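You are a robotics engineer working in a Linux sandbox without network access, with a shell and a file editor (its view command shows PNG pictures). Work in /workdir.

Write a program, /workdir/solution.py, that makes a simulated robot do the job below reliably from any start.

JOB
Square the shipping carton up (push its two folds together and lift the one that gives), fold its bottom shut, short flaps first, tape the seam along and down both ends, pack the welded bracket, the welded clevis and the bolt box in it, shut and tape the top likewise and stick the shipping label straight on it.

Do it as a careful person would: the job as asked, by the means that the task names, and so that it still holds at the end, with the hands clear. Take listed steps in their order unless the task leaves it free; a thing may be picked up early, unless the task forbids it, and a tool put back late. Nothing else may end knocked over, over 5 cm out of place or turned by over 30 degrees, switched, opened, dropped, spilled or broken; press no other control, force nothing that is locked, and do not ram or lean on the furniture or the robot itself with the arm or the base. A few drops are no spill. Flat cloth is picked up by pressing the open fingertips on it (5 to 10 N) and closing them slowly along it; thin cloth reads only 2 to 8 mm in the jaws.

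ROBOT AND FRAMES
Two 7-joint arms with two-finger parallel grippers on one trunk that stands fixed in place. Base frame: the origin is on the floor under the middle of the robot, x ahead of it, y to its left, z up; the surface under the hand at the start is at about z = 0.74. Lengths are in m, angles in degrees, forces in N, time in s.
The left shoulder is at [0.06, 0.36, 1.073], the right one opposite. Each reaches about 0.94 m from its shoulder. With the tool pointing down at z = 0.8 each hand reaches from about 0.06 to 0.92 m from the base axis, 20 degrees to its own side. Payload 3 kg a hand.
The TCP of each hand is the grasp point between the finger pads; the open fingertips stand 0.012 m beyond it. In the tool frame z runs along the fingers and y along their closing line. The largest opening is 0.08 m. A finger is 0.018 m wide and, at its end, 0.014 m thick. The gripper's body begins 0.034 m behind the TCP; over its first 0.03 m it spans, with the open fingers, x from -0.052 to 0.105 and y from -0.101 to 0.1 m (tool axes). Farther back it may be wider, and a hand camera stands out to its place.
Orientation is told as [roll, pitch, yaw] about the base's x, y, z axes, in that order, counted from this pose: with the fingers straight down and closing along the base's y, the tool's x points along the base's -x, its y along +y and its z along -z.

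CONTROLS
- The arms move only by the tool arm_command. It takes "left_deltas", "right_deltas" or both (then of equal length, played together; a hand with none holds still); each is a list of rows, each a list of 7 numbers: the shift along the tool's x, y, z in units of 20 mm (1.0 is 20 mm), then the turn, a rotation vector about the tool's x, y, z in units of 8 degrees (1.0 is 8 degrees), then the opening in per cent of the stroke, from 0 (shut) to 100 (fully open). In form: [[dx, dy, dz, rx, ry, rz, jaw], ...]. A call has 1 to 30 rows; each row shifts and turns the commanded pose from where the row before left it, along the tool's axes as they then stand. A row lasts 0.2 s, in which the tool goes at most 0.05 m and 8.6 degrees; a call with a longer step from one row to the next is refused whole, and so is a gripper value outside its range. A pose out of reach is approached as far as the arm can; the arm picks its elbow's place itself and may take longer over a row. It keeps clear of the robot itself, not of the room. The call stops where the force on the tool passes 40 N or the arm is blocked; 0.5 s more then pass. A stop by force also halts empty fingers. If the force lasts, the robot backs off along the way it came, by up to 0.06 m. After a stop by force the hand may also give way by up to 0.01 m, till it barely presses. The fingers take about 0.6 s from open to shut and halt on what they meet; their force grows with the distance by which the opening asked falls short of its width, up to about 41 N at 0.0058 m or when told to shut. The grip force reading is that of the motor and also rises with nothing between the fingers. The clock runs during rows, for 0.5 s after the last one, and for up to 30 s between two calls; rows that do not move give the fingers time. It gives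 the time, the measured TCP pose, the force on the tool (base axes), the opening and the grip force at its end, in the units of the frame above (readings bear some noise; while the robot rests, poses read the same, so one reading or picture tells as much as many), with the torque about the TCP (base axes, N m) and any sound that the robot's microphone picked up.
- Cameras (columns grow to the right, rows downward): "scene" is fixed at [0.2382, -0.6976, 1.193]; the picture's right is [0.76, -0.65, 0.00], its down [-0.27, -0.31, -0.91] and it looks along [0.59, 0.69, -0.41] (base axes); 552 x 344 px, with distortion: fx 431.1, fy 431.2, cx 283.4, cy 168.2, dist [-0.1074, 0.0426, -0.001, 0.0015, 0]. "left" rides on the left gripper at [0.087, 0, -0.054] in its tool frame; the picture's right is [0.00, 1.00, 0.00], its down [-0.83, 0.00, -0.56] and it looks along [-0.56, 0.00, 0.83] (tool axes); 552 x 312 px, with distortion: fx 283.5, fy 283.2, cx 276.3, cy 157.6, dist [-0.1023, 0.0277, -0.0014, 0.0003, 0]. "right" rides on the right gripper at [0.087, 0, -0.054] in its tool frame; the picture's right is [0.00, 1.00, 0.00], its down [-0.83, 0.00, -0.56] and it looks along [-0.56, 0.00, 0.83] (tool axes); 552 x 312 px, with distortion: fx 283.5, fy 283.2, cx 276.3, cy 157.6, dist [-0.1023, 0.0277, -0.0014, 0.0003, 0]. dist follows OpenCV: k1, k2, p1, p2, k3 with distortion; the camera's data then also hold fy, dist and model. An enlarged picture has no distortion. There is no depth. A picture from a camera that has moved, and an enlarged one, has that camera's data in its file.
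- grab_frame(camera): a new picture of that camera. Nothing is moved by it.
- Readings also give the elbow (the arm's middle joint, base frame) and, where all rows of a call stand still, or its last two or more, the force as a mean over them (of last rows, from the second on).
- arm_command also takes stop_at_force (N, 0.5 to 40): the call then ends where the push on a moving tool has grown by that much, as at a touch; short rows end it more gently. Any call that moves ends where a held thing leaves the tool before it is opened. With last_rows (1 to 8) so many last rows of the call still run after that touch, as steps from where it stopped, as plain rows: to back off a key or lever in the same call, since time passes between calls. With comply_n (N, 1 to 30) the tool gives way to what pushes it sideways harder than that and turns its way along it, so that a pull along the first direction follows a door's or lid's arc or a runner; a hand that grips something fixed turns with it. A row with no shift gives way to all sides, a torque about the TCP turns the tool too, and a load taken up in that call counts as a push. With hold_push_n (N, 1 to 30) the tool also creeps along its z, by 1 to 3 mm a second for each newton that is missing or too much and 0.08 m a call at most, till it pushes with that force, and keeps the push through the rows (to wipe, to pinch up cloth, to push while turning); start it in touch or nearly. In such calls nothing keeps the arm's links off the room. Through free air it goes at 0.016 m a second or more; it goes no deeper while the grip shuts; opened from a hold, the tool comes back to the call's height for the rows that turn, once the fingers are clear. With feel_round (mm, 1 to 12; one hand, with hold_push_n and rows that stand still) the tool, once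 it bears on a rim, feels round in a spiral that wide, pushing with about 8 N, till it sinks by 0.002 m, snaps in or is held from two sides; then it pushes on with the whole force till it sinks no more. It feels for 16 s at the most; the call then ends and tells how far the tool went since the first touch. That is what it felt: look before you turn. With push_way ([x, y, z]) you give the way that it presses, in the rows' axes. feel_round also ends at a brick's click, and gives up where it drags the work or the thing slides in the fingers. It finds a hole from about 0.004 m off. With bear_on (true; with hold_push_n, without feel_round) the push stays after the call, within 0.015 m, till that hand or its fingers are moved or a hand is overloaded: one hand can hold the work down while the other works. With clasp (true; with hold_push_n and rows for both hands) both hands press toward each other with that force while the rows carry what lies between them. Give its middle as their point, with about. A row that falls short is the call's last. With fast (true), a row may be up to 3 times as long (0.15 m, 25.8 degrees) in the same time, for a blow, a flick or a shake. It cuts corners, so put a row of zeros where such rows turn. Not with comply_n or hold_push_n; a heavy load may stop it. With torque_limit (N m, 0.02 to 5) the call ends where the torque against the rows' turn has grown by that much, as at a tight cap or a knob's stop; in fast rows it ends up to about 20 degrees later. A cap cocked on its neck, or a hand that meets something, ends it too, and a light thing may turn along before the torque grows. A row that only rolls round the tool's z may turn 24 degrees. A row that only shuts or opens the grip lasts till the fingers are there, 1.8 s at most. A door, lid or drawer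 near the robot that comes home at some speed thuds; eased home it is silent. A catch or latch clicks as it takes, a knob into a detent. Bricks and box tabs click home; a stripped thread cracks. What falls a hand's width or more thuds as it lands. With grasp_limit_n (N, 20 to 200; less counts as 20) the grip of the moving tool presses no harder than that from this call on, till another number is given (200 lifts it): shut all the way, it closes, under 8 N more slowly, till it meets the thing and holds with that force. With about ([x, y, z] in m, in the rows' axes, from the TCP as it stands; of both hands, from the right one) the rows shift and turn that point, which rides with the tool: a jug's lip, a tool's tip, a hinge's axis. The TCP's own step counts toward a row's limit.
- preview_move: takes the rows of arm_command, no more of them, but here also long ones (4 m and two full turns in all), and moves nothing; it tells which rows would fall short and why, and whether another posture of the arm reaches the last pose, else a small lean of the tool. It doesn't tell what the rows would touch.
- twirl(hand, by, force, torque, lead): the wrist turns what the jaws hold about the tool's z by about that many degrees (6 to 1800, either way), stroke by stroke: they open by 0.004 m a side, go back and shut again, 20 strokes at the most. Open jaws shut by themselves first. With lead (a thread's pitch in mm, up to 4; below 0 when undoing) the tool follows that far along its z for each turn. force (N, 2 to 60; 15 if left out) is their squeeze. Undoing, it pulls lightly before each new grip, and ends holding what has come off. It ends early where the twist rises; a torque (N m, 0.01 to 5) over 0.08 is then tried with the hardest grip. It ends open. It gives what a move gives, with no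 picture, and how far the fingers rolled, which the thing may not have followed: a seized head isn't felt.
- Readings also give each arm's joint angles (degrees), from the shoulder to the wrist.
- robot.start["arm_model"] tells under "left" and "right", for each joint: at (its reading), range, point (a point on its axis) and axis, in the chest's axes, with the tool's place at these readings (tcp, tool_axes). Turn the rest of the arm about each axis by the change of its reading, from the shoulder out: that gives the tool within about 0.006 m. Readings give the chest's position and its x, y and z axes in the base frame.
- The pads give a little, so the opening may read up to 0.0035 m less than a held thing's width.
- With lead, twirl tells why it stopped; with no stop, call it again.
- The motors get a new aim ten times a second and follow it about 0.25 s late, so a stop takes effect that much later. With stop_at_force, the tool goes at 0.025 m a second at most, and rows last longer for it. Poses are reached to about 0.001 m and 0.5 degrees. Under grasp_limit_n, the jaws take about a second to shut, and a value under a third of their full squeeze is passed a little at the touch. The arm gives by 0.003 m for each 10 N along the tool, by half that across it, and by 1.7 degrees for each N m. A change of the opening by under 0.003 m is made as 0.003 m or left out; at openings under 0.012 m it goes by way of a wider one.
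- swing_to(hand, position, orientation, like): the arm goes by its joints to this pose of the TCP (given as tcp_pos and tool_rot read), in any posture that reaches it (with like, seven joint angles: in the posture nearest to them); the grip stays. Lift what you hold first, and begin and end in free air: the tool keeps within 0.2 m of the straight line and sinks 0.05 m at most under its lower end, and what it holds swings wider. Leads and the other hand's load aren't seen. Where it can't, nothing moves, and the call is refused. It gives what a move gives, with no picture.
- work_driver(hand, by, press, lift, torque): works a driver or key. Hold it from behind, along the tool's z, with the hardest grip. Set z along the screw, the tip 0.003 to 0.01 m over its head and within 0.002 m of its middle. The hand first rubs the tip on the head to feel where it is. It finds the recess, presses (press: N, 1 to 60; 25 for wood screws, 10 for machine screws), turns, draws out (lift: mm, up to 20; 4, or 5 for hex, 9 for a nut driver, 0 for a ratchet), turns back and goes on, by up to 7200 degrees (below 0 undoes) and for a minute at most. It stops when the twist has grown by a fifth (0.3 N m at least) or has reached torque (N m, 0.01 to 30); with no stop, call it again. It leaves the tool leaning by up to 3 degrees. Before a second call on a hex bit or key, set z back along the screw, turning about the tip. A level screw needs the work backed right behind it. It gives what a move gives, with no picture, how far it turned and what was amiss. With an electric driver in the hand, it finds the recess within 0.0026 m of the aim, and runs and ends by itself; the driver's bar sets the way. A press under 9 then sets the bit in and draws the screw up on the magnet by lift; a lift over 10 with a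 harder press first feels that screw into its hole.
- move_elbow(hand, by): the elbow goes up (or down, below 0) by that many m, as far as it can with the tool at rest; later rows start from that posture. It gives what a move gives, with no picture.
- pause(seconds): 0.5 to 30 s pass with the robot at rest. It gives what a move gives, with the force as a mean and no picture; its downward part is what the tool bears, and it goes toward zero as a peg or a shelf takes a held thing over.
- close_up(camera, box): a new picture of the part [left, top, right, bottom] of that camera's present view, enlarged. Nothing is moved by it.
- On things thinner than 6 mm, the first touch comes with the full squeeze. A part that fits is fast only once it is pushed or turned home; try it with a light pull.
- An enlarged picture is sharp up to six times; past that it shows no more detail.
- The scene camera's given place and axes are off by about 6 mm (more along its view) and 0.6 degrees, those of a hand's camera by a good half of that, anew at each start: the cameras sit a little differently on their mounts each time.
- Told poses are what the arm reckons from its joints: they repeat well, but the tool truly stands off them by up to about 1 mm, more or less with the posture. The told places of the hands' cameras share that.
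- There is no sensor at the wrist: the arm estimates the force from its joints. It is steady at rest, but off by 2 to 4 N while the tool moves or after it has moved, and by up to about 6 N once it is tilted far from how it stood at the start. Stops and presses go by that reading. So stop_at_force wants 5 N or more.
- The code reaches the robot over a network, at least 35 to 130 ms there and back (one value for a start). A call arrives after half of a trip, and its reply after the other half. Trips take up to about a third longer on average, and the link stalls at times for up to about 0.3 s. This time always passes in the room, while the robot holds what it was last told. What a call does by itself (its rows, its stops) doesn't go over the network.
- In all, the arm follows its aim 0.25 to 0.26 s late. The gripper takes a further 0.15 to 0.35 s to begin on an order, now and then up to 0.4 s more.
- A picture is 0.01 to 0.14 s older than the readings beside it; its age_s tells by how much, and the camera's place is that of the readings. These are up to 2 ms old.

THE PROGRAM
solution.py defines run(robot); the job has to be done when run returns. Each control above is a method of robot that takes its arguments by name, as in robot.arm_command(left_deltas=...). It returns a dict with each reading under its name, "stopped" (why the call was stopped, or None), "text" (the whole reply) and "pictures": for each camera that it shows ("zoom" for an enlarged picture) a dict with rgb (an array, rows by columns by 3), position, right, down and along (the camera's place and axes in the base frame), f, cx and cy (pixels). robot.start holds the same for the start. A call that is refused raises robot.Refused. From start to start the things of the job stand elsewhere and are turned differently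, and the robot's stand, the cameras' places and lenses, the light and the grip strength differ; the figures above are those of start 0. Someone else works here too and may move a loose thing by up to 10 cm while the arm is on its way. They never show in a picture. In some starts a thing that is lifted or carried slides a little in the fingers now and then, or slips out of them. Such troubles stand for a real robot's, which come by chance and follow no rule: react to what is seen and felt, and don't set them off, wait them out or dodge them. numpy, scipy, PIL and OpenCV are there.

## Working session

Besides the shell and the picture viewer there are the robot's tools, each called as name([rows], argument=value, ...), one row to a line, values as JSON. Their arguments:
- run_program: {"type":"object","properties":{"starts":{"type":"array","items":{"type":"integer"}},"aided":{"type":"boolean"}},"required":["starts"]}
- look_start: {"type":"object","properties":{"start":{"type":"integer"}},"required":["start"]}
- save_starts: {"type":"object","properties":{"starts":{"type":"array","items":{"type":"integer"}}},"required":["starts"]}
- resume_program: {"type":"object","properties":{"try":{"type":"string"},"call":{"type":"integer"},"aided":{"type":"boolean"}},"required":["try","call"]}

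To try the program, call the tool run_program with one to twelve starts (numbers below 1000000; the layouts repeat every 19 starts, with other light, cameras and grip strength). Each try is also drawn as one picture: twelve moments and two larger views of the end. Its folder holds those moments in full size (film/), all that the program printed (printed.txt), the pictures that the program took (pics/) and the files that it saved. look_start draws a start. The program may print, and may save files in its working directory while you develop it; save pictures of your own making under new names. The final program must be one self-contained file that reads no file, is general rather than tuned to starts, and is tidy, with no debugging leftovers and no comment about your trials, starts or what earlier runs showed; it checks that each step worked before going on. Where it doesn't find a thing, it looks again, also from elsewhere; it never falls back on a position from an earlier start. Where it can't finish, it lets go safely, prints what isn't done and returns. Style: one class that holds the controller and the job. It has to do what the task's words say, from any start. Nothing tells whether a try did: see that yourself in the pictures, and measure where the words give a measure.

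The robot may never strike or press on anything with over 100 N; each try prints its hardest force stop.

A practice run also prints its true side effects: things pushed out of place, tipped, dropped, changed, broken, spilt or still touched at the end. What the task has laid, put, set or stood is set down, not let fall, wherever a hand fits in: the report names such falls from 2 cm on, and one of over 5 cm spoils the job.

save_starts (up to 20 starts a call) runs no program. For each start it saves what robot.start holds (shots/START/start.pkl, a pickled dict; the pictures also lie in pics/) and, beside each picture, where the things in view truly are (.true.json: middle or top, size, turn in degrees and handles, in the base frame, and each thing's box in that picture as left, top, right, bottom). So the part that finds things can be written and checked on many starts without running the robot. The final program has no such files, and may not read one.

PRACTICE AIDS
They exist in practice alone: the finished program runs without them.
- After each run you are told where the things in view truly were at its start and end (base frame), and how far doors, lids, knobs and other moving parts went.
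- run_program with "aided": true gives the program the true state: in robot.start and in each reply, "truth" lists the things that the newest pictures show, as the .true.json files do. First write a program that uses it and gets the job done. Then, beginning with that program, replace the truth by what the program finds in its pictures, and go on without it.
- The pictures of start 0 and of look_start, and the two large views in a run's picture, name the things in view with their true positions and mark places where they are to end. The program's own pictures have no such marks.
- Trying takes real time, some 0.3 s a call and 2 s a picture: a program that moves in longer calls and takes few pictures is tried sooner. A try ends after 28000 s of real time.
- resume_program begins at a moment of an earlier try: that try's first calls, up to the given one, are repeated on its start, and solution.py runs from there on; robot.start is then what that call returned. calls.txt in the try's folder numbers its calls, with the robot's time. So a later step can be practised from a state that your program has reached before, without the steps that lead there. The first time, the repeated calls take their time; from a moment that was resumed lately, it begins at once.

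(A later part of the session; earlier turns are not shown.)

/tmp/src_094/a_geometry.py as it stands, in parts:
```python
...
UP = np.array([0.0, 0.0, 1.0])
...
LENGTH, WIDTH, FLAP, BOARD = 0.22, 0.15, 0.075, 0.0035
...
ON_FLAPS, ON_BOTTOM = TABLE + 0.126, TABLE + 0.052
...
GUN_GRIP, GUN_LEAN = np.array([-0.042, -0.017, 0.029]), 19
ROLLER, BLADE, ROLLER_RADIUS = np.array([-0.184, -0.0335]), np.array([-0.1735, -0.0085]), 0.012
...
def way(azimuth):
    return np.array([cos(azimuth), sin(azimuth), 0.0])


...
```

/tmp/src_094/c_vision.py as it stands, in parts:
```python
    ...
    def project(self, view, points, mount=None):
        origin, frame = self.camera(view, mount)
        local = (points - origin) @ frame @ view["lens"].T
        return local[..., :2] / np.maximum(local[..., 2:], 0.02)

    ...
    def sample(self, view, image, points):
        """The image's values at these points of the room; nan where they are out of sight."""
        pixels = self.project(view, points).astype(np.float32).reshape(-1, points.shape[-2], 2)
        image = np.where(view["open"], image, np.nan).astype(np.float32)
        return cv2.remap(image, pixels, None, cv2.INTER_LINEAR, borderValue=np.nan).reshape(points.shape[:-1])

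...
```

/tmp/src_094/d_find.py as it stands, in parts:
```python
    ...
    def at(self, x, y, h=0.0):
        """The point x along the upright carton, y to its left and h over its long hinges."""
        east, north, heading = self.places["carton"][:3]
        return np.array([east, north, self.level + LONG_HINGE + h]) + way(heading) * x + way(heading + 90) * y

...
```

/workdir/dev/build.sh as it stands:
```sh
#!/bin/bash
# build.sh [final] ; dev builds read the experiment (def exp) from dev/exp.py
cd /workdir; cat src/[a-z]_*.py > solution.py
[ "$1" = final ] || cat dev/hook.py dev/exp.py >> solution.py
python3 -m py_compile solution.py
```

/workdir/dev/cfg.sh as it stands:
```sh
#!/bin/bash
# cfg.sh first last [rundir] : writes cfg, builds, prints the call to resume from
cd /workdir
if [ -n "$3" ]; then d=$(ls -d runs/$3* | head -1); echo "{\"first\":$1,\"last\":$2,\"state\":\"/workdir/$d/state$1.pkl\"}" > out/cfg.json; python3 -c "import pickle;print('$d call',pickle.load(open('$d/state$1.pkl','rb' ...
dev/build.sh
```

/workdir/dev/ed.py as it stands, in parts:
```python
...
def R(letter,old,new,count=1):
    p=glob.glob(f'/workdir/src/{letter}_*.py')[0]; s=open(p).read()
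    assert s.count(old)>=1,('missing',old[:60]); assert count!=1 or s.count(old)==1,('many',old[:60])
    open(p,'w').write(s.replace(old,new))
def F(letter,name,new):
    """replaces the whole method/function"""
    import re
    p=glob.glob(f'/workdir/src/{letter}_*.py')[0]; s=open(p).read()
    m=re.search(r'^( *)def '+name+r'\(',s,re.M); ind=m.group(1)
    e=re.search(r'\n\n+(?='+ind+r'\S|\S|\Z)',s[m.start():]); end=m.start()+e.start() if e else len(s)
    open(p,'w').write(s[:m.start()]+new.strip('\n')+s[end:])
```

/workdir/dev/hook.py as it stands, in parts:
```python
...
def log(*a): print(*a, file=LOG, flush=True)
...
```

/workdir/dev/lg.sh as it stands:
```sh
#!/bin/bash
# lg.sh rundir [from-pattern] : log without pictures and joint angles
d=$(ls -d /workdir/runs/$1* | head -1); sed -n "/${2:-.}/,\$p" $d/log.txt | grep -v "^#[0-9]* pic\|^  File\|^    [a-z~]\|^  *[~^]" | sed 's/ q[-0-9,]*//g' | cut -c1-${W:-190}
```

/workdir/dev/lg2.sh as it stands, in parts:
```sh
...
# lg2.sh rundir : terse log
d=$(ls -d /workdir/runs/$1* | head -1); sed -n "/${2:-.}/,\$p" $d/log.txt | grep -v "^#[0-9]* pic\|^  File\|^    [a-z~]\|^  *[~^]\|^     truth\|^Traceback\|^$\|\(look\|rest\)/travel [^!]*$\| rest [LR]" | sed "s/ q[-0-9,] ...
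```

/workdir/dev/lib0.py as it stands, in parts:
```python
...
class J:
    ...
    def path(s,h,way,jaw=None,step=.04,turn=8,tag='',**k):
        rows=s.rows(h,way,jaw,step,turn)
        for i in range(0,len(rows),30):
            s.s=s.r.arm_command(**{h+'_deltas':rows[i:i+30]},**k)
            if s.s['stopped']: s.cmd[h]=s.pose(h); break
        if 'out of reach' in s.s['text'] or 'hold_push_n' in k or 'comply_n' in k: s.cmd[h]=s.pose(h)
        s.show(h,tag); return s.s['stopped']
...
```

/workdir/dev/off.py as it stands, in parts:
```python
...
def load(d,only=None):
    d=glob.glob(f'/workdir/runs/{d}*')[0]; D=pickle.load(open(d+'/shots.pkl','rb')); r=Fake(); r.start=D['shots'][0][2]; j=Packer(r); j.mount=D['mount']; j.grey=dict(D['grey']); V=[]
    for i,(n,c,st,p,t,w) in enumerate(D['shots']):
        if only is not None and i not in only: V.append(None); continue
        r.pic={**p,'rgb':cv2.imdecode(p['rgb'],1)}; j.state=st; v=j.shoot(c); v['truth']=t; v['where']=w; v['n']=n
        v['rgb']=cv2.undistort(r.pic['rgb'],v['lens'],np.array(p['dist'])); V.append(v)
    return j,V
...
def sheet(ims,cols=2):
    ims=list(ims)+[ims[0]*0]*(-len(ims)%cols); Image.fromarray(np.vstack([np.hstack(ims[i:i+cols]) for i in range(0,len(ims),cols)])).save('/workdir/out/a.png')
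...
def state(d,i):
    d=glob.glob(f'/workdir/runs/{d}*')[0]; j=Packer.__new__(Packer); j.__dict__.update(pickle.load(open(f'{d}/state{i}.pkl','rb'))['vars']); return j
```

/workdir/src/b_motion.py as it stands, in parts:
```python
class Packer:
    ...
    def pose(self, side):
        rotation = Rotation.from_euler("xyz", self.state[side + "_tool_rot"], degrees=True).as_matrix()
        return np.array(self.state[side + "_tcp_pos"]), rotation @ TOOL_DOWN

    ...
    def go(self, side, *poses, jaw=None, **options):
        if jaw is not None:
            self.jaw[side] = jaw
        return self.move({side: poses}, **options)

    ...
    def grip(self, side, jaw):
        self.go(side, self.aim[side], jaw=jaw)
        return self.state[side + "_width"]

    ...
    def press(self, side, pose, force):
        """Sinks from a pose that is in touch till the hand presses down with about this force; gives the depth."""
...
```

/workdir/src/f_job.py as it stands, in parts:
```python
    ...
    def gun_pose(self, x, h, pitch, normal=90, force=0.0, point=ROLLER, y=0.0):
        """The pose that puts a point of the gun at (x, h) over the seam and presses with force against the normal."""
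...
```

```bash
cd /workdir; W=200 dev/lg.sh 094_start234 "step 3" | grep -v "look/travel\|rest/travel" | grep -n "taped" ; W=200 dev/lg.sh 094_start234 "step 3" | grep -v "look/travel\|rest/travel" | grep -B45 "taped () False" | cut -c1-150; grep -n "taped () False" -B14 runs/094_start234/log.txt | grep pic
```

```text
46:  >> taped () False
104:  >> taped () True
274:  >> taped () True
==== step 3 tape the bottom after call 106 {'carton': [0.671, -0.272, -7.931, 86.568], 'gun': [0.74, -0.569, 29.451], 'feeder': [0.832, -0.02, -19.06]
  >> find_standing ((90, 90),) [ 0.6649 -0.2731 -9.2508 88.4804] [90.     98.6315 94.2941 92.5471] match 0.75
     truth [0.651, -0.348, 0.866] -8.0 90 {'left bottom': 89.7, 'front bottom': 90.0, 'left wall': 87.4, 'back bottom': 90.0, 'back wall': 92.6, 'righ
  >> spot gun [ 0.7408 -0.57   29.005 ] match 0.77 truth ([0.74, -0.57, 0.769], 29.0, 0)
#113 220 grip_handle/travel R 712,-606,828 F1,0,-0 w79.5
#114 223 take_gun/grip_handle R 712,-606,769 F2,-1,2 w79.5
#115 225 grip_handle/grip R 712,-606,770 F2,0,3 w21.9g42
#116 226 tape_once/take_gun R 712,-606,798 F1,-0,-6 w21.9g42
#117 233 tape_once/draw_tape R 825,-302,965 F1,-0,-4 w21.9g42
#118 234 tape_once/draw_tape R 820,-300,1050 F2,-1,-2 w21.9g42
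#119 235 tape_once/draw_tape R 813,-298,1050 F2,-0,-3 w21.9g42
#120 238 draw_tape/tape_end R 808,-298,1063 F1,1,-3 w21.9g42 !! heard: rip
#121 241 draw_tape/tape_end R 808,-298,1076 F2,1,-2 w21.9g42 !! heard: rip
#122 244 draw_tape/tape_end R 808,-299,1088 F2,1,-3 w21.9g42 !! heard: rip
#123 247 draw_tape/tape_end R 808,-299,1101 F1,0,-3 w21.9g42
#124 249 tape_once/draw_tape R 786,-295,1124 F2,2,-3 w21.9g42
#125 251 tape_once/draw_tape R 787,-295,1117 F2,1,-3 w21.9g42
#126 252 draw_tape/press R 786,-295,1117 F3,0,4 w21.9g42 !! heard: rip
#127 255 tape_once/draw_tape R 683,-278,1117 F2,0,5 w21.9g42 !! heard: rip, rip
#128 256 tape_once/draw_tape L 598,-262,956 F-1,-2,-1 w36.0
#129 259 tape_once/draw_tape L 672,-221,964 F-1,0,2 w80.0
#130 260 tape_once/draw_tape L 672,-221,934 F-0,-1,4 w80.0
#131 261 draw_tape/press L 672,-221,934 F-0,-1,9 w80.0
#132 262 draw_tape/press L 672,-221,933 F-1,-1,14 w80.0
#133 263 draw_tape/press L 672,-221,933 F-2,-1,17 w80.0
#134 267 tape_once/draw_tape R 562,-259,1118 F4,0,8 w21.9g42 !! heard: rip, rip, rip
#135 273 tape_once/draw_tape R 396,-229,1030 F2,0,-1 w21.9g42
#136 276 draw_tape/tape_end R 399,-231,1028 F1,1,-2 w21.9g42 !! heard: rip
#137 278 draw_tape/tape_end R 400,-231,1008 F2,0,-2 w21.9g42 !! heard: rip
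#138 281 draw_tape/tape_end R 399,-231,994 F1,0,-2 w21.9g42 !! heard: rip
#139 283 draw_tape/tape_end R 400,-230,980 F1,0,-2 w21.9g42
#140 284 tape_once/draw_tape R 396,-230,982 F2,1,-2 w21.9g42
#141 287 draw_tape/cut_tape R 435,-237,1014 F2,-0,-2 w21.9g42
#142 288 draw_tape/cut_tape R 444,-238,1015 F-4,1,-0 w21.9g43
#143 289 draw_tape/cut_tape R 443,-238,1019 F1,1,-2 w21.9g42
#144 291 draw_tape/cut_tape R 452,-239,1022 F-6,1,1 w21.9g41 !! heard: snap
#145 294 tape_once/draw_tape R 475,-243,1127 F2,1,-3 w21.9g42
#146 300 tape_once/return_gun R 713,-605,816 F1,1,-3 w21.9g43
#147 301 return_gun/set_down R 714,-605,779 F2,0,-4 w21.9g42
#148 302 return_gun/set_down R 714,-606,770 F1,-1,-3 w21.9g42 !! stopped in row 1 (right hand): the force on the tool changed by as much as was asked;
#149 304 set_down/grip R 714,-606,770 F2,0,2 w47.8
#150 305 return_gun/set_down R 714,-605,870 F0,1,-1 w47.8
#151 306 repeat/tape_once L 675,-220,1013 F-1,-2,2 w80.0
  >> find_standing ((90, 90), (90, 35)) [ 0.6685 -0.271  -7.7313 87.1908] [86.6761 93.7589 89.0448 83.4607] match 0.87
     truth [0.655, -0.347, 0.866] -8.0 90 {'back bottom': 90.3, 'front bottom': 90.2, 'left bottom': 90.0, 'right bottom': 90.0, 'back wall': 92.6, 'l
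  >> taped () False
179-#153 pic21 left
180-#154 pic22 right
184-#156 pic23 left
185-#157 pic24 right
188-#160 pic25 right
190-#162 pic26 right
```

```bash
cd /workdir; cat dev/off.py; cat dev/shots.py; cat dev/ed.py
```

```text
"""offline replay of a run's pictures: j,V,S=load(dir)"""
import sys,pickle,time,glob; sys.path.insert(0,'/workdir/dev')
from PIL import Image
exec(''.join(open(f).read() for f in sorted(glob.glob('/workdir/src/[a-z]_*.py'))))
np.set_printoptions(precision=4,suppress=True,linewidth=200)
NAMES = {'bracket': 'welded bracket', 'clevis': 'welded clevis', 'bolt box': 'bolt box', 'feeder': 'label feeder', 'gun': 'red tape gun', 'label': 'shipping label'}
class Fake:
    def grab_frame(s,camera): return {'pictures':{camera:s.pic}}
def load(d,only=None):
    d=glob.glob(f'/workdir/runs/{d}*')[0]; D=pickle.load(open(d+'/shots.pkl','rb')); r=Fake(); r.start=D['shots'][0][2]; j=Packer(r); j.mount=D['mount']; j.grey=dict(D['grey']); V=[]
    for i,(n,c,st,p,t,w) in enumerate(D['shots']):
        if only is not None and i not in only: V.append(None); continue
        r.pic={**p,'rgb':cv2.imdecode(p['rgb'],1)}; j.state=st; v=j.shoot(c); v['truth']=t; v['where']=w; v['n']=n
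        v['rgb']=cv2.undistort(r.pic['rgb'],v['lens'],np.array(p['dist'])); V.append(v)
    return j,V
def overlay(j,v,groups=(),S=1.5,text='',mask=None):
    im=v['rgb'] if mask is None else np.dstack([(j.colour(v,mask)*255).astype(np.uint8)]*3)
    im=cv2.resize(im,None,fx=S,fy=S,interpolation=cv2.INTER_CUBIC)
    for sol in groups:
        px=j.project(v,np.vstack(sol)); w,n=j.silhouette(px,[len(s) for s in sol])
        for q in (w@px+.5)*S-.5:
            if abs(q).max()<5000: cv2.circle(im,(int(q[0]*8),int(q[1]*8)),6,(255,0,255),-1,cv2.LINE_AA,3)
    h=cv2.resize((~v['open']).astype(np.uint8),None,fx=S,fy=S)>0; im[h]=im[h]*.6
    cv2.putText(im,str(text),(4,14),0,.5,(255,255,0)); return im
def sheet(ims,cols=2):
    ims=list(ims)+[ims[0]*0]*(-len(ims)%cols); Image.fromarray(np.vstack([np.hstack(ims[i:i+cols]) for i in range(0,len(ims),cols)])).save('/workdir/out/a.png')
def alltruth(V):
    T={}
    for v in V:
        if v: T.update(v['truth'])
    return T
def state(d,i):
    d=glob.glob(f'/workdir/runs/{d}*')[0]; j=Packer.__new__(Packer); j.__dict__.update(pickle.load(open(f'{d}/state{i}.pkl','rb'))['vars']); return j
"""shots.py run first last [scale cols] : the pictures taken between two calls"""
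import sys,pickle,glob,cv2,numpy as np
from PIL import Image
d=glob.glob(f'/workdir/runs/{sys.argv[1]}*')[0]; a,b=int(sys.argv[2]),int(sys.argv[3]); S=float(sys.argv[4]) if len(sys.argv)>4 else .8; C=int(sys.argv[5]) if len(sys.argv)>5 else 3
ims=[]
for n,c,st,p,t,w in pickle.load(open(d+'/shots.pkl','rb'))['shots']:
    if a<=n<=b:
        im=cv2.resize(cv2.imdecode(p['rgb'],1),None,fx=S,fy=S,interpolation=cv2.INTER_AREA if S<1 else cv2.INTER_CUBIC); cv2.putText(im,f'{n} {c} {w[-2]}',(3,12),0,.45,(255,0,255)); ims.append(im)
ims+=[ims[0]*0]*(-len(ims)%C)
Image.fromarray(np.vstack([np.hstack(ims[i:i+C]) for i in range(0,len(ims),C)])).save('/workdir/out/s.png')
"""from ed import R ; R(file_letter, old, new)"""
import glob
def R(letter,old,new,count=1):
    p=glob.glob(f'/workdir/src/{letter}_*.py')[0]; s=open(p).read()
    assert s.count(old)>=1,('missing',old[:60]); assert count!=1 or s.count(old)==1,('many',old[:60])
    open(p,'w').write(s.replace(old,new))
def F(letter,name,new):
    """replaces the whole method/function"""
    import re
    p=glob.glob(f'/workdir/src/{letter}_*.py')[0]; s=open(p).read()
    m=re.search(r'^( *)def '+name+r'\(',s,re.M); ind=m.group(1)
    e=re.search(r'\n\n+(?='+ind+r'\S|\S|\Z)',s[m.start():]); end=m.start()+e.start() if e else len(s)
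    open(p,'w').write(s[:m.start()]+new.strip('\n')+s[end:])
```

```bash
cd /workdir; cat > out/t.py <<'EOF'
import sys; sys.path.insert(0,'/workdir/dev')
from off import *
j,V=load('094_start234',only=[23,24,25,26])
j.level=ON_FLAPS; j.places['carton']=np.array([0.6685,-0.271,-7.7313,87.19])
views=V[23:27]
track = [(x, BOARD, UP) for x in np.linspace(-0.095, 0.095, 14)]
track += [(sign * (LENGTH / 2 + BOARD), h, sign * way(j.heading)) for sign in (1, -1) for h in (-0.016, -0.03, -0.044)]
ims=[cv2.resize(v['rgb'],None,fx=1.5,fy=1.5) for v in views]
for x,h,o in track:
    pts=np.array([j.at(x, y, h) for y in (-0.04, -0.012, 0.012, 0.04)])
    print('%.3f %.3f'%(x,h),[('%.2f'%(j.sample(v,v['tint'][...,0],pts)@[-.5,.5,.5,-.5]) if (v['origin']-pts[0])@o>.02 else '-') for v in views])
    for v,im in zip(views,ims):
        if (v['origin']-pts[0])@o>.02:
            for q in j.project(v,pts): cv2.circle(im,(int(q[0]*1.5),int(q[1]*1.5)),1,(255,0,255),-1)
sheet(ims)
EOF
python3 out/t.py
```

```text
-0.095 0.004 ['0.21', '0.16', '-0.12', '0.16']
-0.080 0.004 ['0.21', '0.13', '-0.13', '0.17']
-0.066 0.004 ['0.21', '0.09', '-0.11', '0.16']
-0.051 0.004 ['0.21', '0.05', '-0.12', '0.17']
-0.037 0.004 ['0.21', '0.00', '-0.09', '0.17']
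-0.022 0.004 ['0.21', '-0.02', '-0.05', '0.16']
-0.007 0.004 ['0.21', '0.00', '-0.01', '0.16']
0.007 0.004 ['0.21', '0.05', '0.05', '0.15']
0.022 0.004 ['0.21', '0.10', '0.09', '0.18']
0.037 0.004 ['0.21', '0.15', '0.12', '0.20']
0.051 0.004 ['0.21', '0.19', '0.13', '0.21']
0.066 0.004 ['0.21', '0.20', '0.11', '0.20']
0.080 0.004 ['0.21', '0.20', '0.10', '0.20']
0.095 0.004 ['0.20', '0.21', '0.07', 'nan']
0.114 -0.016 ['-', '-', '0.09', '-']
0.114 -0.030 ['-', '-', '0.07', '-']
0.114 -0.044 ['-', '-', '0.06', '-']
-0.114 -0.016 ['-', '-', '-', '0.21']
-0.114 -0.030 ['-', '-', '-', '0.21']
-0.114 -0.044 ['-', '-', '-', '0.20']
```

View /workdir/out/a.png

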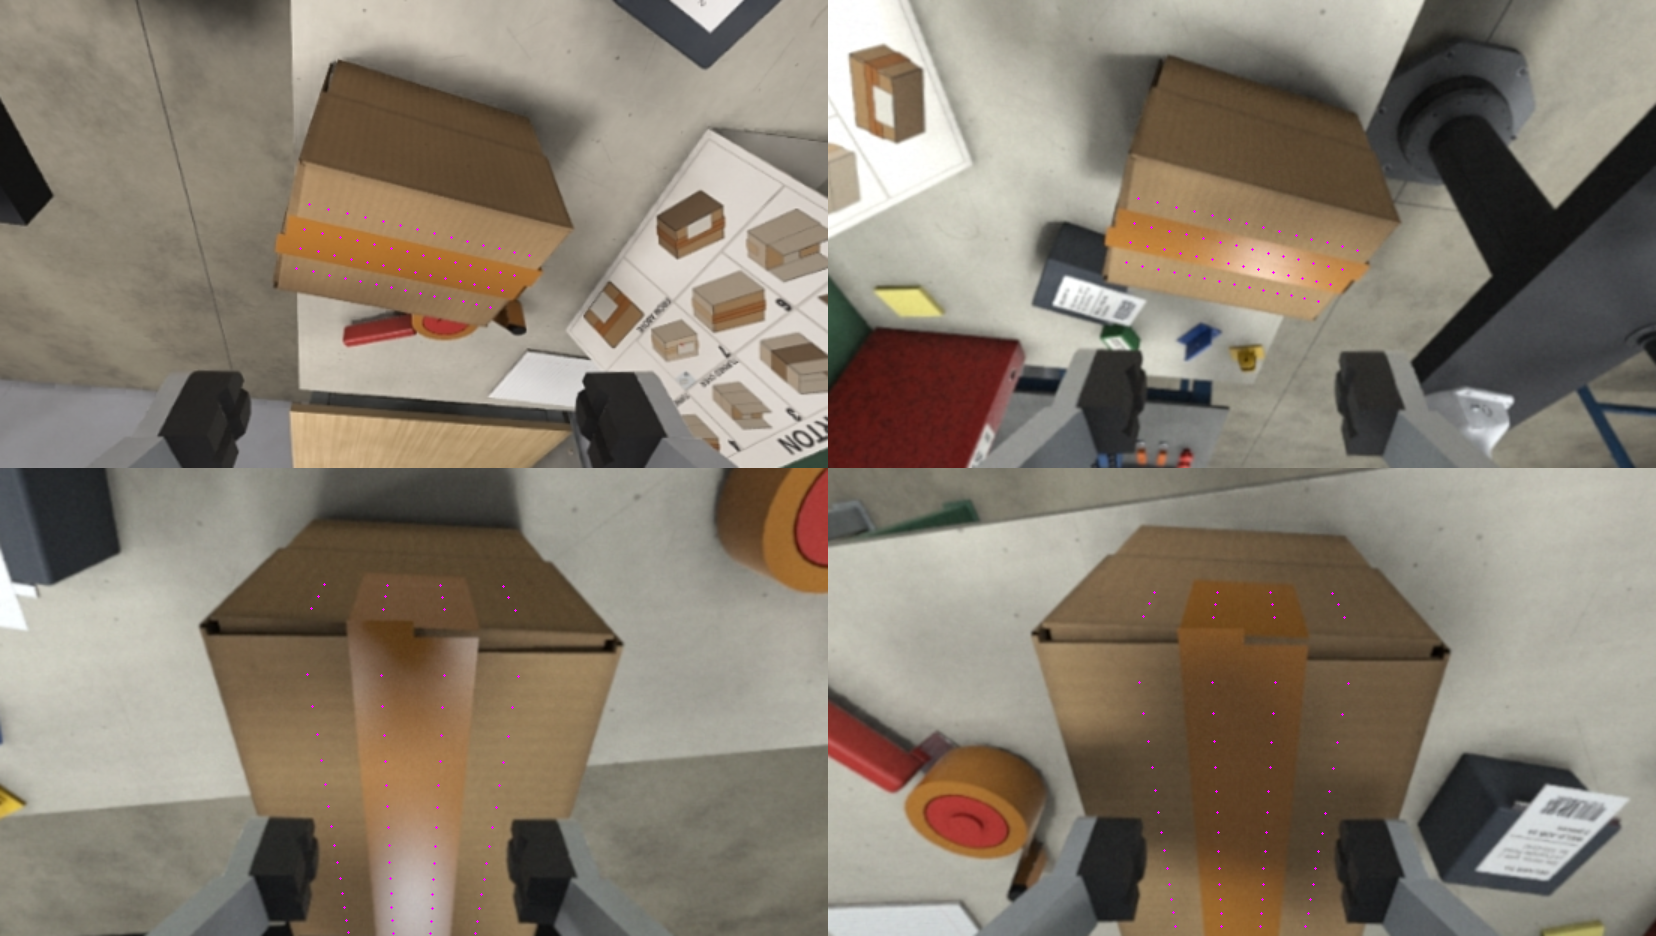

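```bash
cd /workdir; cat > out/t.py <<'EOF'
import sys,re; sys.path.insert(0,'/workdir/dev')
from off import *
for d in sorted(glob.glob('runs/092_*')+glob.glob('runs/094_*')+glob.glob('runs/098_*')):
    L=open(d+'/log.txt').read().split('\n'); cases=[]; pics=[]; place=None; step=0
    for l in L:
        m=re.match(r'#\d+ pic(\d+)',l)
        if m: pics.append(int(m.group(1)))
        m=re.match(r'==== step (\d)',l)
        if m: step=int(m.group(1))
        m=re.match(r'  >> find_standing .*?\) \[(.*?)\]',l)
        if m: place=np.array(m.group(1).split(),float)
        if '>> taped' in l: cases.append((pics[-4:],place,step,l.split()[-1]))
    if not cases: continue
    j,V=load(d[5:],only=sum([c[0] for c in cases],[]))
    for p,place,step,res in cases:
        j.level=ON_FLAPS if step==3 else ON_BOTTOM; j.places['carton']=place; views=[V[i] for i in p]
        track = [(x, BOARD, UP) for x in np.linspace(-0.095, 0.095, 14)]
        track += [(sign * (LENGTH / 2 + BOARD), h, sign * way(j.heading)) for sign in (1, -1) for h in (-0.016, -0.03, -0.044)]
        out=[]
        for k in (0,.3):
          r=[]
          for x,h,o in track:
            pts=np.array([j.at(x, y, h) for y in (-0.04, -0.012, 0.012, 0.04)])
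            r.append(np.nanmax([j.sample(v,v['tint'][...,0]+k*np.log(v['light']),pts)@[-.5,.5,.5,-.5] for v in views if (v['origin']-pts[0])@o>.02]+[-1]))
          out.append('top %2.0f..%2.0f far %s near %s'%(100*min(r[:14]),100*max(r[:14]),f'{np.round(100*np.array(r[14:17])).astype(int)}',f'{np.round(100*np.array(r[17:])).astype(int)}'))
        print(d[5:],step,res[0],' | '.join(out))
EOF
python3 out/t.py
```

```text
092_start209 3 T top 20..22 far [15 13 13] near [22 21 21] | top 17..18 far [15 14 14] near [18 18 18]
092_start210 3 T top 21..22 far [14 14 15] near [21 21 22] | top 16..18 far [14 14 14] near [18 18 18]
092_start214 3 F top -4..14 far [ 1  0 -1] near [-1 -1  0] | top  9..22 far [1 0 0] near [0 0 0]
092_start214 3 T top 20..23 far [12 11 12] near [20 21 21] | top 16..19 far [13 12 14] near [17 17 17]
092_start215 3 F top 19..21 far [ 0 -1  0] near [20 19 19] | top 16..17 far [ 0 -1  0] near [16 16 16]
092_start215 3 T top 20..22 far [9 8 7] near [19 20 19] | top 16..17 far [12 11 10] near [16 16 15]
092_start216 3 T top 20..22 far [10 10 10] near [21 21 20] | top 16..19 far [11 11 11] near [17 16 16]
092_start217 3 T top 21..22 far [15 14 15] near [22 21 21] | top 16..19 far [15 14 14] near [18 17 17]
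092_start218 3 T top 19..21 far [13 13 13] near [21 23 20] | top 15..16 far [13 14 15] near [16 17 16]
092_start219 3 T top 21..22 far [15 14 15] near [21 20 19] | top 17..18 far [15 14 14] near [17 16 16]
092_start220 3 F top -1..16 far [-1  0  1] near [1 0 0] | top  9..25 far [-1 -1  0] near [0 0 0]
092_start220 3 F top -2.. 6 far [0 1 0] near [0 1 0] | top 10..26 far [1 0 0] near [-1  1  0]
092_start220 3 T top 20..21 far [11 11  9] near [21 20 19] | top 16..17 far [13 12 12] near [17 16 16]
092_start221 3 T top 21..22 far [15 14 16] near [22 22 20] | top 17..18 far [15 14 15] near [17 17 16]
092_start222 3 T top 21..22 far [16 15 15] near [20 21 21] | top 17..20 far [16 15 15] near [15 15 16]
092_start223 3 T top 21..23 far [14 15 15] near [21 20 19] | top 16..18 far [15 14 14] near [17 17 16]
094_start229 3 T top 19..22 far [14 13 13] near [22 21 21] | top 16..19 far [14 14 14] near [18 18 17]
094_start229 7 T top 19..22 far [15 14 13] near [21 20 20] | top 16..19 far [14 14 13] near [17 16 16]
094_start233 3 T top 20..22 far [9 8 8] near [21 20 20] | top 16..21 far [10 10 11] near [18 16 17]
094_start233 7 T top 20..22 far [14 13 14] near [18 16 12] | top 16..22 far [13 13 13] near [15 14 12]
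094_start234 3 F top 21..21 far [9 7 6] near [21 21 20] | top 16..19 far [12  9 10] near [16 16 17]
094_start234 3 T top 21..22 far [8 8 7] near [19 19 18] | top 15..18 far [10 10 10] near [15 16 16]
094_start234 7 T top 21..22 far [18 15 15] near [18 16 14] | top 16..18 far [15 14 13] near [13 12 11]
094_start235 3 T top 21..22 far [11 10 11] near [21 21 20] | top 17..19 far [12 11 12] near [15 15 15]
094_start235 7 T top 21..22 far [17 16 16] near [21 18 17] | top 16..19 far [14 14 14] near [14 12 12]
094_start236 3 T top 21..22 far [15 13 14] near [21 20 21] | top 17..19 far [15 13 14] near [17 16 17]
094_start236 7 T top 21..23 far [18 18 18] near [20 18 14] | top 16..19 far [15 15 15] near [16 14 12]
094_start237 3 F top 19..21 far [-1 -3  1] near [21 21 20] | top 15..17 far [-2 -3  0] near [16 16 15]
094_start237 3 F top 19..20 far [ 0  1 -1] near [21 20 19] | top 15..17 far [-1  0 -1] near [18 19 19]
094_start237 3 F top 19..21 far [1 1 0] near [19 18 17] | top 15..19 far [0 1 0] near [17 16 16]
094_start237 3 F top 19..23 far [-1  0  3] near [20 19 18] | top 16..19 far [-1  0  2] near [17 17 17]
094_start237 3 F top 20..22 far [-1  1 -1] near [20 17 16] | top 16..19 far [-1  1  0] near [18 17 15]
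094_start237 3 F top 19..21 far [ 0 -1  0] near [19 18 17] | top 15..18 far [0 0 0] near [17 17 16]
094_start238 3 T top 21..23 far [15 14 16] near [22 21 20] | top 17..19 far [15 13 15] near [17 16 16]
094_start238 7 T top 21..23 far [17 16 15] near [18 15 14] | top 17..18 far [14 14 14] near [14 12 12]
094_start239 3 T top 21..22 far [11 11 11] near [20 21 19] | top 17..18 far [12 13 13] near [15 16 15]
094_start239 7 T top 21..23 far [16 16 16] near [19 18 13] | top 17..18 far [15 14 14] near [13 12 11]
094_start240 3 T top 19..22 far [18 16 16] near [23 23 22] | top 15..17 far [16 15 15] near [18 18 18]
094_start240 7 T top 19..22 far [16 14 13] near [22 22 23] | top 15..19 far [14 12 12] near [16 16 17]
094_start241 3 T top 21..22 far [17 15 17] near [22 21 20] | top 17..18 far [15 14 15] near [17 16 15]
094_start241 7 T top 21..22 far [18 17 17] near [19 18 15] | top 15..18 far [15 14 15] near [15 14 12]
094_start242 3 T top 21..22 far [14 14 14] near [22 21 20] | top 17..18 far [14 14 14] near [17 16 16]
094_start242 7 T top 21..22 far [17 16 16] near [19 18 15] | top 16..18 far [14 13 14] near [15 13 12]
094_start243 3 T top 20..22 far [16 15 15] near [22 21 20] | top 16..18 far [14 14 14] near [17 16 16]
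094_start243 7 T top 20..23 far [18 17 18] near [19 18 15] | top 16..18 far [15 15 15] near [14 13 12]
098_start237 3 F top 19..21 far [10 10  9] near [20 19  1] | top 15..16 far [11 11 12] near [15 15  1]
098_start237 3 T top 18..21 far [10 10  9] near [20 19 18] | top 15..17 far [11 10 11] near [15 17 18]
098_start237 7 F top 19..21 far [11  9 10] near [17  0  8] | top 15..16 far [12 11 12] near [13  0  7]
098_start237 7 T top 19..21 far [10 10 10] near [19 16 16] | top 15..16 far [12 13 12] near [15 13 13]
```

```bash
cd /workdir; for d in runs/092_start* runs/094_start* runs/098*; do g=$(grep -o 'g[0-9][0-9]' $d/log.txt | sort | tail -1); if [[ $g < g30 ]]; then echo "$(basename $d) $g"; grep 'tape_end R\|twisting R\|cut_tape R\|take_gun R' $d/log.txt | sed 's/ q[-0-9,]*//g' | awk '{ if ($3 ~ /take_gun/) printf "\n   "; else if ($3 ~ /cut/) printf "%s", ($0 ~ /snap/ ? "S" : "c"); else {w=$7; sub(/g.*/,"",w); sub(/w/,"",w); printf "%s%s%s ", w, ($0 ~ / rip/ ? "r" : "."), ($0 ~ /snap/ ? "S" : "")} } END {print ""}'; fi; done
```

```text
092_start210 g23

   22.1r 22.1r 22.1r 22.1. 22.6r 22.8r 22.8r 22.8. cccccS
092_start214 g26

   
   22.0r 22.0r 22.0. 22.0r 22.7r 22.7r 22.9r 22.9. cccS
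092_start215 g22

   22.0. 22.0. 22.0. 22.0. 23.1r 23.1. 23.1r 23.1. cccccccc
   22.0r 22.0. 22.0. 22.0. 22.7r 23.1r 23.1r 23.1. cS
092_start216 g27

   22.0r 22.0r 22.0r 22.0. 22.6r 22.6r 22.6r 22.6. cccS
092_start218 g29

   21.8r 21.8r 21.8r 21.8. 22.4r 22.4r 22.4r 22.4. cccS
092_start219 g22

   21.9r 21.9r 21.9r 21.9. 22.7r 22.7r 22.7r 22.7. cccS
092_start222 g24

   22.0r 22.0r 22.0r 22.0. 22.7r 23.1r 23.1r 23.1. cS
094_start237 g21

   22.0. 22.0. 22.0. 22.0. 23.0r 23.0r 23.2r 23.2. cccccS
   22.0. 22.0. 22.0. 22.0. 23.0r 23.2r 23.2. 23.2. cccccccc
   22.0. 22.0. 22.0. 22.0. 23.2r 23.4r 23.4. 23.4. cccccccc
   22.0. 22.0. 22.0. 22.0. 23.2r 23.2r 23.2. 23.4. cccccccc
   22.0. 22.0. 22.0. 22.0. 22.6r 22.6r 22.8. 22.8. cccS
   22.0. 22.0. 22.0. 22.0. 23.0r 23.4r 23.4. 23.4. cccccS
094_start239 g24

   22.0r 22.0r 22.0. 22.0r 22.7r 23.1r 23.1. 23.1. cccccS
   22.0rS 22.0r 22.0. 22.0r 22.7r 22.7r 22.7rS 22.7r cS
094_start242 g26

   22.0r 22.0r 22.0. 22.0r 22.7r 22.7r 22.7r 22.7. cccS
   22.0rS 22.0r 22.0. 22.0r 22.9r 23.0r 23.0rS 23.0r cS
094_start243 g25

   22.1r 22.1r 22.1r 22.1. 22.4. 22.6r 22.6r 22.6. cccS
   22.1rS 22.1r 22.1r 22.1. 22.6r 22.7r 22.7r 22.7rS cS
098_start237 g21

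   22.0r 23.2r 23.2. 23.2. 23.2. cccccccc
   22.0r 23.0r 23.0r 23.0r 23.0. cccccS
   22.0r 22.0. 23.2. 23.9. 25.5. cccccccc
   22.0r 23.4r 23.6r 23.6rS 23.8r cccccccc
```

```bash
cd /workdir/dev; python3 - <<'EOF'
from ed import *
R('f','''        higher = self.gun_slide - self.press("right", self.aim["right"], 5)
        self.gun_slide, top = max(higher, 0.0), 0.014 + min(higher, 0.0)
        self.go("right", gun(0, top, 5), step=0.008)
''','''        expected = self.aim["right"][0][2]
        depth = self.press("right", self.aim["right"], 5)
        slid = max(self.pose("right")[0][2] - expected, -self.gun_slide)
        self.gun_slide, top = self.gun_slide + slid, 0.014 - depth - slid
        self.go("right", gun(0, top, 5), step=0.008)
''')
R('f','''gun(-0.108, 0.02, 14), gun(-0.12, 0.02, 25), gun(-0.131, 0.012, 35), gun(-0.133, -0.002, 50),
                gun(-0.131, -0.007, 60), step=0.008)''','''gun(-0.108, 0.02, 14), gun(-0.122, 0.022, 25), gun(-0.136, 0.014, 35), gun(-0.139, -0.002, 48),
                gun(-0.136, -0.008, 55), step=0.008)''')
F('f','tape_end','''
    def tape_end(self, sign, pitch):
        """Rolls the tape onto the far (+1) or near (-1) end, in short strokes: the jaws bear most under a growing push."""
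        normal = 90 - 90 * sign
        # Going down, the roller would catch on the wall's upper edge, so there it only dabs.
        strokes = [(h, h + 0.013) for h in np.linspace(-0.054, -0.015, 4)] if sign > 0 else [
            (-0.008, -0.008), (-0.015, -0.028), (-0.029, -0.042), (-0.043, -0.056)]
        for begin, end in strokes:
            pried = np.clip(self.state["right_width"] - HANDLE - 0.0005, 0, 0.001)
            x = sign * (LENGTH / 2 + BOARD + ROLLER_RADIUS - 4 * pried)
            self.go("right", self.gun_pose(x, begin, pitch, normal, -2), self.gun_pose(x, begin, pitch, normal, 6),
                    self.gun_pose(x, end, pitch, normal, 10), self.gun_pose(x, end, pitch, normal, -2), step=0.004)
''')
R('f','abs(self.grip("right", 0) - 0.022) > 0.003','abs(self.grip("right", 0) - HANDLE) > 0.003')
R('a','''GUN_GRIP, GUN_LEAN = np.array([-0.042, -0.017, 0.029]), 19
''','''GUN_GRIP, GUN_LEAN, HANDLE = np.array([-0.042, -0.017, 0.029]), 19, 0.022
''')
R('f','''            points = np.array([self.at(x, y, h) for y in (-0.04, -0.012, 0.012, 0.04)])
            if not any(self.sample(view, view["tint"][..., 0], points) @ [-0.5, 0.5, 0.5, -0.5] > 0.06
                       for view in views if (view["origin"] - points[0]) @ outward > 0.02):
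''','''            points = np.array([self.at(x, y, h) for y in (-0.04, -0.012, 0.012, 0.04)])
            sheen = 0.3 * (h < 0)  # Tape is redder than card; on the ends, which few views show, its glare counts too.
            if not any(self.sample(view, view["tint"][..., 0] + sheen * np.log(view["light"]), points) @ [-1, 1, 1, -1] > 0.11
                       for view in views if (view["origin"] - points[0]) @ outward > 0.02):
''')
EOF
cd ..; dev/cfg.sh 7 7 098_start237
```

```text
runs/098_start237 call 400
```

resume_program(try="098_start237", call=400, aided=true)

```text
start 237: the program ran to its end; ended at 933 s after 57 calls; force stops 0; side effects: none; picture: runs/099_start237/film.png
truly, at the start (base frame, m): shipping carton middle [0.73, -0.225, 0.742], turned -90.0 degrees; welded bracket middle [0.693, -0.057, 0.759], turned -128.0 degrees; shipping carton inside top [0.685, -0.225, 0.818], turned -90.0 degrees; welded clevis middle [0.646, 0.134, 0.759], turned -104.0 degrees; bolt box middle [0.768, 0.122, 0.756], turned 112.0 degrees; shipping label middle [0.82, -0.01, 0.815], turned -90.0 degrees; shipping carton back bottom flap middle [0.641, -0.375, 0.751], turned to 0.0 degrees (shut 90.0, open 0.0); shipping carton right bottom flap middle [0.645, -0.41, 0.744], turned to -0.0 degrees (shut 90.0, open 0.0); shipping carton front bottom flap middle [0.641, -0.225, 0.742], turned to 0.0 degrees (shut 90.0, open 0.0); shipping carton back wall middle [0.73, -0.375, 0.751], turned to 178.0 degrees (shut 90.0, open 0.0); shipping carton right wall middle [0.73, -0.41, 0.744], turned to 2.0 degrees (shut 90.0, open 0.0); label feeder middle [0.846, -0.01, 0.777], turned -90.0 degrees; shipping carton left bottom flap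 middle [0.645, -0.19, 0.748], turned to 0.0 degrees (shut 90.0, open 0.0); shipping carton left wall middle [0.73, -0.19, 0.748], turned to 2.0 degrees (shut 90.0, open 0.0); shipping carton back top flap middle [0.819, -0.375, 0.751], turned to 0.0 degrees (shut 90.0, open 0.0); shipping carton right top flap middle [0.815, -0.41, 0.744], turned to -0.0 degrees (shut 90.0, open 0.0)
truly, at the end (base frame, m): shipping carton middle [0.663, -0.35, 0.792], turned 171.0 degrees; shipping label middle [0.82, -0.01, 0.815], turned -90.0 degrees; shipping carton front top flap middle [0.669, -0.312, 0.843], turned to 90.2 degrees (shut 90.0, open 0.0); shipping carton right top flap middle [0.599, -0.261, 0.839], turned to 90.0 degrees (shut 90.0, open 0.0); shipping carton right wall middle [0.561, -0.256, 0.792], turned to 87.5 degrees (shut 90.0, open 0.0); shipping carton back top flap middle [0.674, -0.235, 0.843], turned to 90.3 degrees (shut 90.0, open 0.0); shipping carton left top flap middle [0.744, -0.286, 0.839], turned to 90.0 degrees (shut 90.0, open 0.0); shipping carton front bottom flap middle [0.669, -0.312, 0.742], turned to 90.0 degrees (shut 90.0, open 0.0); red tape gun middle [0.762, -0.597, 0.769], turned 10.0 degrees; shipping carton left wall middle [0.782, -0.29, 0.792], turned to 87.5 degrees (shut 90.0, open 0.0); shipping carton back wall middle [0.68, -0.197, 0.792], turned to 92.5 degrees (shut 90.0, open 0.0)
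truly, parts that move: shipping carton back bottom flap turns from 90 (shut) to 0 (open) degrees: 0 at the start, 0 to 90.3 on the way, 90 at the end; shipping carton right bottom flap turns from 90 (shut) to 0 (open) degrees: -0 at the start, -0 to -0 on the way, -0 at the end; shipping carton front bottom flap turns from 90 (shut) to 0 (open) degrees: 0 at the start, 0 to 90 on the way, 90 at the end; shipping carton back wall turns from 90 (shut) to 0 (open) degrees: 178 at the start, 92.5 to 178 on the way, 92.5 at the end; shipping carton right wall turns from 90 (shut) to 0 (open) degrees: 2 at the start, 2 to 87.5 on the way, 87.5 at the end; shipping carton left bottom flap turns from 90 (shut) to 0 (open) degrees: 0 at the start, 0 to 90 on the way, 89.7 at the end; shipping carton left wall turns from 90 (shut) to 0 (open) degrees: 2 at the start, 2 to 87.5 on the way, 87.5 at the end; shipping carton back top flap turns from 90 (shut) to 0 (open) degrees: 0 at the start, 0 to 90.3 on the way, 90.3 at the end
```

```bash
cd /workdir; W=200 dev/lg.sh 099_start237 "step 7" | grep  "tape_end\|twisting\|press R\|cut_tape\|taped\|draw_tape R\|find_standing\|spot gun" | cut -c1-150
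```

```text
  >> find_standing ((90, 90),) [ 0.6704 -0.2728 -8.8547 93.0283] [ 90.     102.2308  92.1654  90.2399] match 1.00
  >> spot gun [ 0.756  -0.599  10.2924] match 0.88 truth ([0.757, -0.599, 0.769], 10.0, 0)
#411 837 tape_once/draw_tape R 826,-297,978 F1,-1,-7 w22.0g20
#412 838 tape_once/draw_tape R 819,-296,977 F2,-1,-8 w22.0g20
#413 842 draw_tape/tape_far_end_twisting R 804,-294,1033 F-2,-2,-7 w22.0g21 !! heard: rip, snap, rip, rip
#414 845 tape_once/draw_tape R 791,-292,1058 F2,-1,-6 w22.0g20
#415 846 tape_once/draw_tape R 791,-292,1050 F-0,-0,-4 w22.0g19
#416 847 draw_tape/press R 791,-292,1048 F1,-0,-2 w22.0g20
#417 848 draw_tape/press R 792,-292,1048 F0,0,4 w22.0g20 !! heard: rip
#418 851 tape_once/draw_tape R 688,-276,1048 F3,-1,4 w22.0g20 !! heard: rip, rip
#425 863 tape_once/draw_tape R 567,-257,1049 F3,-2,5 w22.0g20 !! heard: rip, rip, rip
#426 869 tape_once/draw_tape R 403,-231,970 F1,-2,-6 w22.0g20
#427 872 draw_tape/tape_end R 401,-231,958 F1,-2,-6 w23.0g21 !! heard: rip
#428 874 draw_tape/tape_end R 403,-232,938 F2,-1,-6 w23.4g20 !! heard: rip
#429 877 draw_tape/tape_end R 404,-232,924 F1,-1,-5 w23.6g19 !! heard: rip, snap, rip
#430 879 draw_tape/tape_end R 405,-232,910 F1,-2,-7 w23.8g20 !! heard: rip
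#431 880 tape_once/draw_tape R 396,-231,911 F2,-2,-7 w23.8g21
#432 883 draw_tape/cut_tape R 437,-237,944 F-2,-2,-8 w23.6g20
#433 884 draw_tape/cut_tape R 447,-238,946 F-2,-2,-7 w23.6g20
#434 885 draw_tape/cut_tape R 444,-238,949 F-1,-2,-7 w23.6g20
#435 887 draw_tape/cut_tape R 456,-240,952 F-2,-1,-6 w23.6g20
#436 888 draw_tape/cut_tape R 437,-237,944 F1,-2,-6 w23.6g20
#437 890 draw_tape/cut_tape R 452,-239,948 F-3,-1,-8 w23.6g20 !! heard: snap
#438 893 tape_once/draw_tape R 478,-244,1059 F-1,0,-8 w22.4g20
  >> find_standing ((90, 90), (90, 35)) [ 0.6713 -0.2743 -8.9368 92.5345] [85.6329 95.613  89.5672 82.7204] match 0.90
#452 920 taped/rest L 500,500,1070 F-0,-2,2 w79.4
  >> taped () True
```

```bash
cd /workdir; for d in runs/094_start2{29,33,34,35,36,38,39,40,41,42,43}; do echo "$(basename $d) $(grep -o 'g[0-9][0-9]' $d/log.txt | sort | tail -1) $(sed -n '/step 7/,$p' $d/log.txt | grep 'tape_end R' | sed 's/ q[-0-9,]*//g' | awk '{split($5,a,","); s=$0; if (s ~ /heard/) sub(/.*heard: /,"",s); else s="-"; gsub(/, /,"+",s); printf "%s:%s ", a[3], s}')"; done
```

```text
094_start229 g34 987:rip+snap+rip 999:rip 1012:rip 1025:rip 953:rip 933:rip 919:rip 905:snap+rip 
094_start233 g42 988:rip+snap+rip 1000:rip 1013:rip 1027:- 955:rip 935:rip 921:rip 908:snap+rip 
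094_start234 g43 990:rip+snap+rip 1002:rip 1015:rip 1028:- 953:rip 933:rip 919:rip 905:snap+rip 
094_start235 g34 988:rip+snap+rip 1001:rip 1014:rip 1026:- 956:rip 935:rip 922:rip 907:snap+rip 
094_start236 g44 987:rip+snap+rip 999:rip 1012:rip 1025:- 954:rip 933:rip 919:rip 905:snap+rip 
094_start238 g42 990:rip+snap+rip 1002:rip 1015:rip 1029:- 955:rip 935:rip 921:rip 907:snap+rip 
094_start239 g24 987:rip+snap+rip 1000:rip 1013:- 1025:rip 954:rip 934:rip 920:snap+rip 905:rip 
094_start240 g34 988:rip+snap+rip 1001:rip 1014:rip 1026:- 952:rip 932:rip 918:rip 904:snap+rip 
094_start241 g36 989:rip+snap+rip 1002:rip 1015:rip 1027:- 953:rip 934:rip 919:rip 905:snap+rip 
094_start242 g26 987:rip+snap+rip 999:rip 1012:- 1025:rip 954:rip 934:rip 920:rip+snap+rip 906:rip 
094_start243 g25 990:rip+snap+rip 1002:rip 1015:rip 1028:- 954:rip 935:rip 921:rip 907:snap+rip 
```

```bash
cd /workdir/dev; python3 - <<'EOF'
from ed import *
F('f','tape_end','''
    def tape_end(self, sign, pitch):
        """Rolls the tape onto the far (+1) or near (-1) end, in short strokes: the jaws bear most under a growing push."""
        normal = 90 - 90 * sign
        # Going down, the roller would catch on the wall's upper edge, so there it only dabs.
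        strokes = [(h, h + 0.011) for h in np.linspace(-0.046, -0.013, 4)] if sign > 0 else [
            (-0.008, -0.008), (-0.014, -0.025), (-0.026, -0.036), (-0.037, -0.046)]
        for begin, end in strokes:
            pried = np.clip(self.state["right_width"] - HANDLE, 0, 0.0015) * (sign < 0)
            x = sign * (LENGTH / 2 + BOARD + ROLLER_RADIUS - 4 * max(pried - 0.0005, 0))
            self.go("right", *[self.gun_pose(x, h + 5 * pried, pitch, normal, force)
                               for h, force in ((begin, -2), (begin, 6), (end, 10), (end, -2))], step=0.004)
''')
R('f','''        rolling = [pose(h, 10, np.interp(h, (-0.052, -0.046, 0.0), (2, 6, 13))) for h in (-0.052, -0.049, *np.linspace(-0.046, 0, 9))]
        self.go("right", pose(-0.054, -2, 0), pose(-0.054, 6, 0), *rolling,''','''        rolling = [pose(h, 10, np.interp(h, (-0.044, -0.038, 0.0), (2, 6, 13))) for h in (-0.044, -0.041, *np.linspace(-0.038, 0, 8))]
        self.go("right", pose(-0.046, -2, 0), pose(-0.046, 6, 0), *rolling,''')
R('f','''gun(0.14, -0.054, 5))
        self.go("right", gun(0.133, -0.054, 5), step=0.01)''','''gun(0.14, -0.046, 5))
        self.go("right", gun(0.133, -0.046, 5), step=0.01)''')
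R('f','gun(-0.131, -0.055, 60)','gun(-0.131, -0.046, 60)')
EOF
cd ..; dev/cfg.sh 7 7 098_start237; cat > dev/tp.sh <<'EOF'
#!/bin/bash
# tp.sh runprefix : the sounds of each tape pass
for d in /workdir/runs/$1*; do echo -n "$(basename $d) $(grep -o 'g[0-9][0-9]' $d/log.txt | sort | tail -1)"; grep 'tape_end R\|twisting R\|cut_tape R\|take_gun R\|>> taped' $d/log.txt | sed 's/ q[-0-9,]*//g' | awk '{ s=$0; if (s ~ /heard/) {sub(/.*heard: /,"",s); gsub(/rip/,"r",s); gsub(/snap/,"S",s); gsub(/, /,"",s)} else s="."; if ($2=="taped") printf " %s", $4; else if ($3 ~ /take_gun/) printf "\n   "; else if ($3 ~ /cut/) printf "%s", (s=="." ? "c" : s); else {w=$7; sub(/g.*/,"",w); sub(/w2/,"",w); printf "%s%s ", w, s} } END {print ""}'; done
EOF
chmod +x dev/tp.sh; dev/tp.sh 099
```

```text
runs/098_start237 call 400
099_start237 g21
   2.0rSrr 3.0r 3.4r 3.6rSr 3.8r cccccS True
```

resume_program(try="098_start237", call=400, aided=true)

```text
start 237: the program ran to its end; ended at 929 s after 58 calls; force stops 0; side effects: none; picture: runs/100_start237/film.png
truly, at the start (base frame, m): shipping carton middle [0.73, -0.225, 0.742], turned -90.0 degrees; welded bracket middle [0.693, -0.057, 0.759], turned -128.0 degrees; shipping carton inside top [0.685, -0.225, 0.818], turned -90.0 degrees; welded clevis middle [0.646, 0.134, 0.759], turned -104.0 degrees; bolt box middle [0.768, 0.122, 0.756], turned 112.0 degrees; shipping label middle [0.82, -0.01, 0.815], turned -90.0 degrees; shipping carton back bottom flap middle [0.641, -0.375, 0.751], turned to 0.0 degrees (shut 90.0, open 0.0); shipping carton right bottom flap middle [0.645, -0.41, 0.744], turned to -0.0 degrees (shut 90.0, open 0.0); shipping carton front bottom flap middle [0.641, -0.225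, 0.742], turned to 0.0 degrees (shut 90.0, open 0.0); shipping carton back wall middle [0.73, -0.375, 0.751], turned to 178.0 degrees (shut 90.0, open 0.0); shipping carton right wall middle [0.73, -0.41, 0.744], turned to 2.0 degrees (shut 90.0, open 0.0); label feeder middle [0.846, -0.01, 0.777], turned -90.0 degrees; shipping carton left bottom flap middle [0.645, -0.19, 0.748], turned to 0.0 degrees (shut 90.0, open 0.0); shipping carton left wall middle [0.73, -0.19, 0.748], turned to 2.0 degrees (shut 90.0, open 0.0); shipping carton back top flap middle [0.819, -0.375, 0.751], turned to 0.0 degrees (shut 90.0, open 0.0); shipping carton right top flap middle [0.815, -0.41, 0.744], turned to -0.0 degrees (shut 90.0, open 0.0)
truly, at the end (base frame, m): shipping carton middle [0.663, -0.35, 0.792], turned 171.0 degrees; shipping label middle [0.82, -0.01, 0.815], turned -90.0 degrees; shipping carton front top flap middle [0.669, -0.312, 0.843], turned to 90.2 degrees (shut 90.0, open 0.0); shipping carton right top flap middle [0.599, -0.261, 0.839], turned to 90.0 degrees (shut 90.0, open 0.0); shipping carton right wall middle [0.561, -0.256, 0.792], turned to 87.5 degrees (shut 90.0, open 0.0); shipping carton back top flap middle [0.674, -0.235, 0.843], turned to 90.3 degrees (shut 90.0, open 0.0); shipping carton left top flap middle [0.744, -0.286, 0.839], turned to 90.0 degrees (shut 90.0, open 0.0); shipping carton front bottom flap middle [0.669, -0.312, 0.742], turned to 90.0 degrees (shut 90.0, open 0.0); red tape gun middle [0.761, -0.597, 0.769], turned 10.0 degrees; shipping carton left wall middle [0.782, -0.29, 0.792], turned to 87.5 degrees (shut 90.0, open 0.0); shipping carton back wall middle [0.68, -0.197, 0.792], turned to 92.5 degrees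 (shut 90.0, open 0.0)
truly, parts that move: shipping carton back bottom flap turns from 90 (shut) to 0 (open) degrees: 0 at the start, 0 to 0 on the way, 0 at the end; shipping carton right bottom flap turns from 90 (shut) to 0 (open) degrees: -0 at the start, -0 to -0 on the way, -0 at the end; shipping carton front bottom flap turns from 90 (shut) to 0 (open) degrees: 0 at the start, 0 to 90 on the way, 90 at the end; shipping carton back wall turns from 90 (shut) to 0 (open) degrees: 178 at the start, 92.5 to 178 on the way, 92.5 at the end; shipping carton right wall turns from 90 (shut) to 0 (open) degrees: 2 at the start, 2 to 87.5 on the way, 87.5 at the end; shipping carton left bottom flap turns from 90 (shut) to 0 (open) degrees: 0 at the start, 0 to 0 on the way, 0 at the end; shipping carton left wall turns from 90 (shut) to 0 (open) degrees: 2 at the start, 2 to 87.5 on the way, 87.5 at the end; shipping carton back top flap turns from 90 (shut) to 0 (open) degrees: 0 at the start, 0 to 90.3 on the way, 90.3 at the end
```

```bash
cd /workdir; dev/tp.sh 100
```

```text
100_start237 g20
   2.0rr 3.0r 3.4r 3.6r 3.6. cccccS True
```

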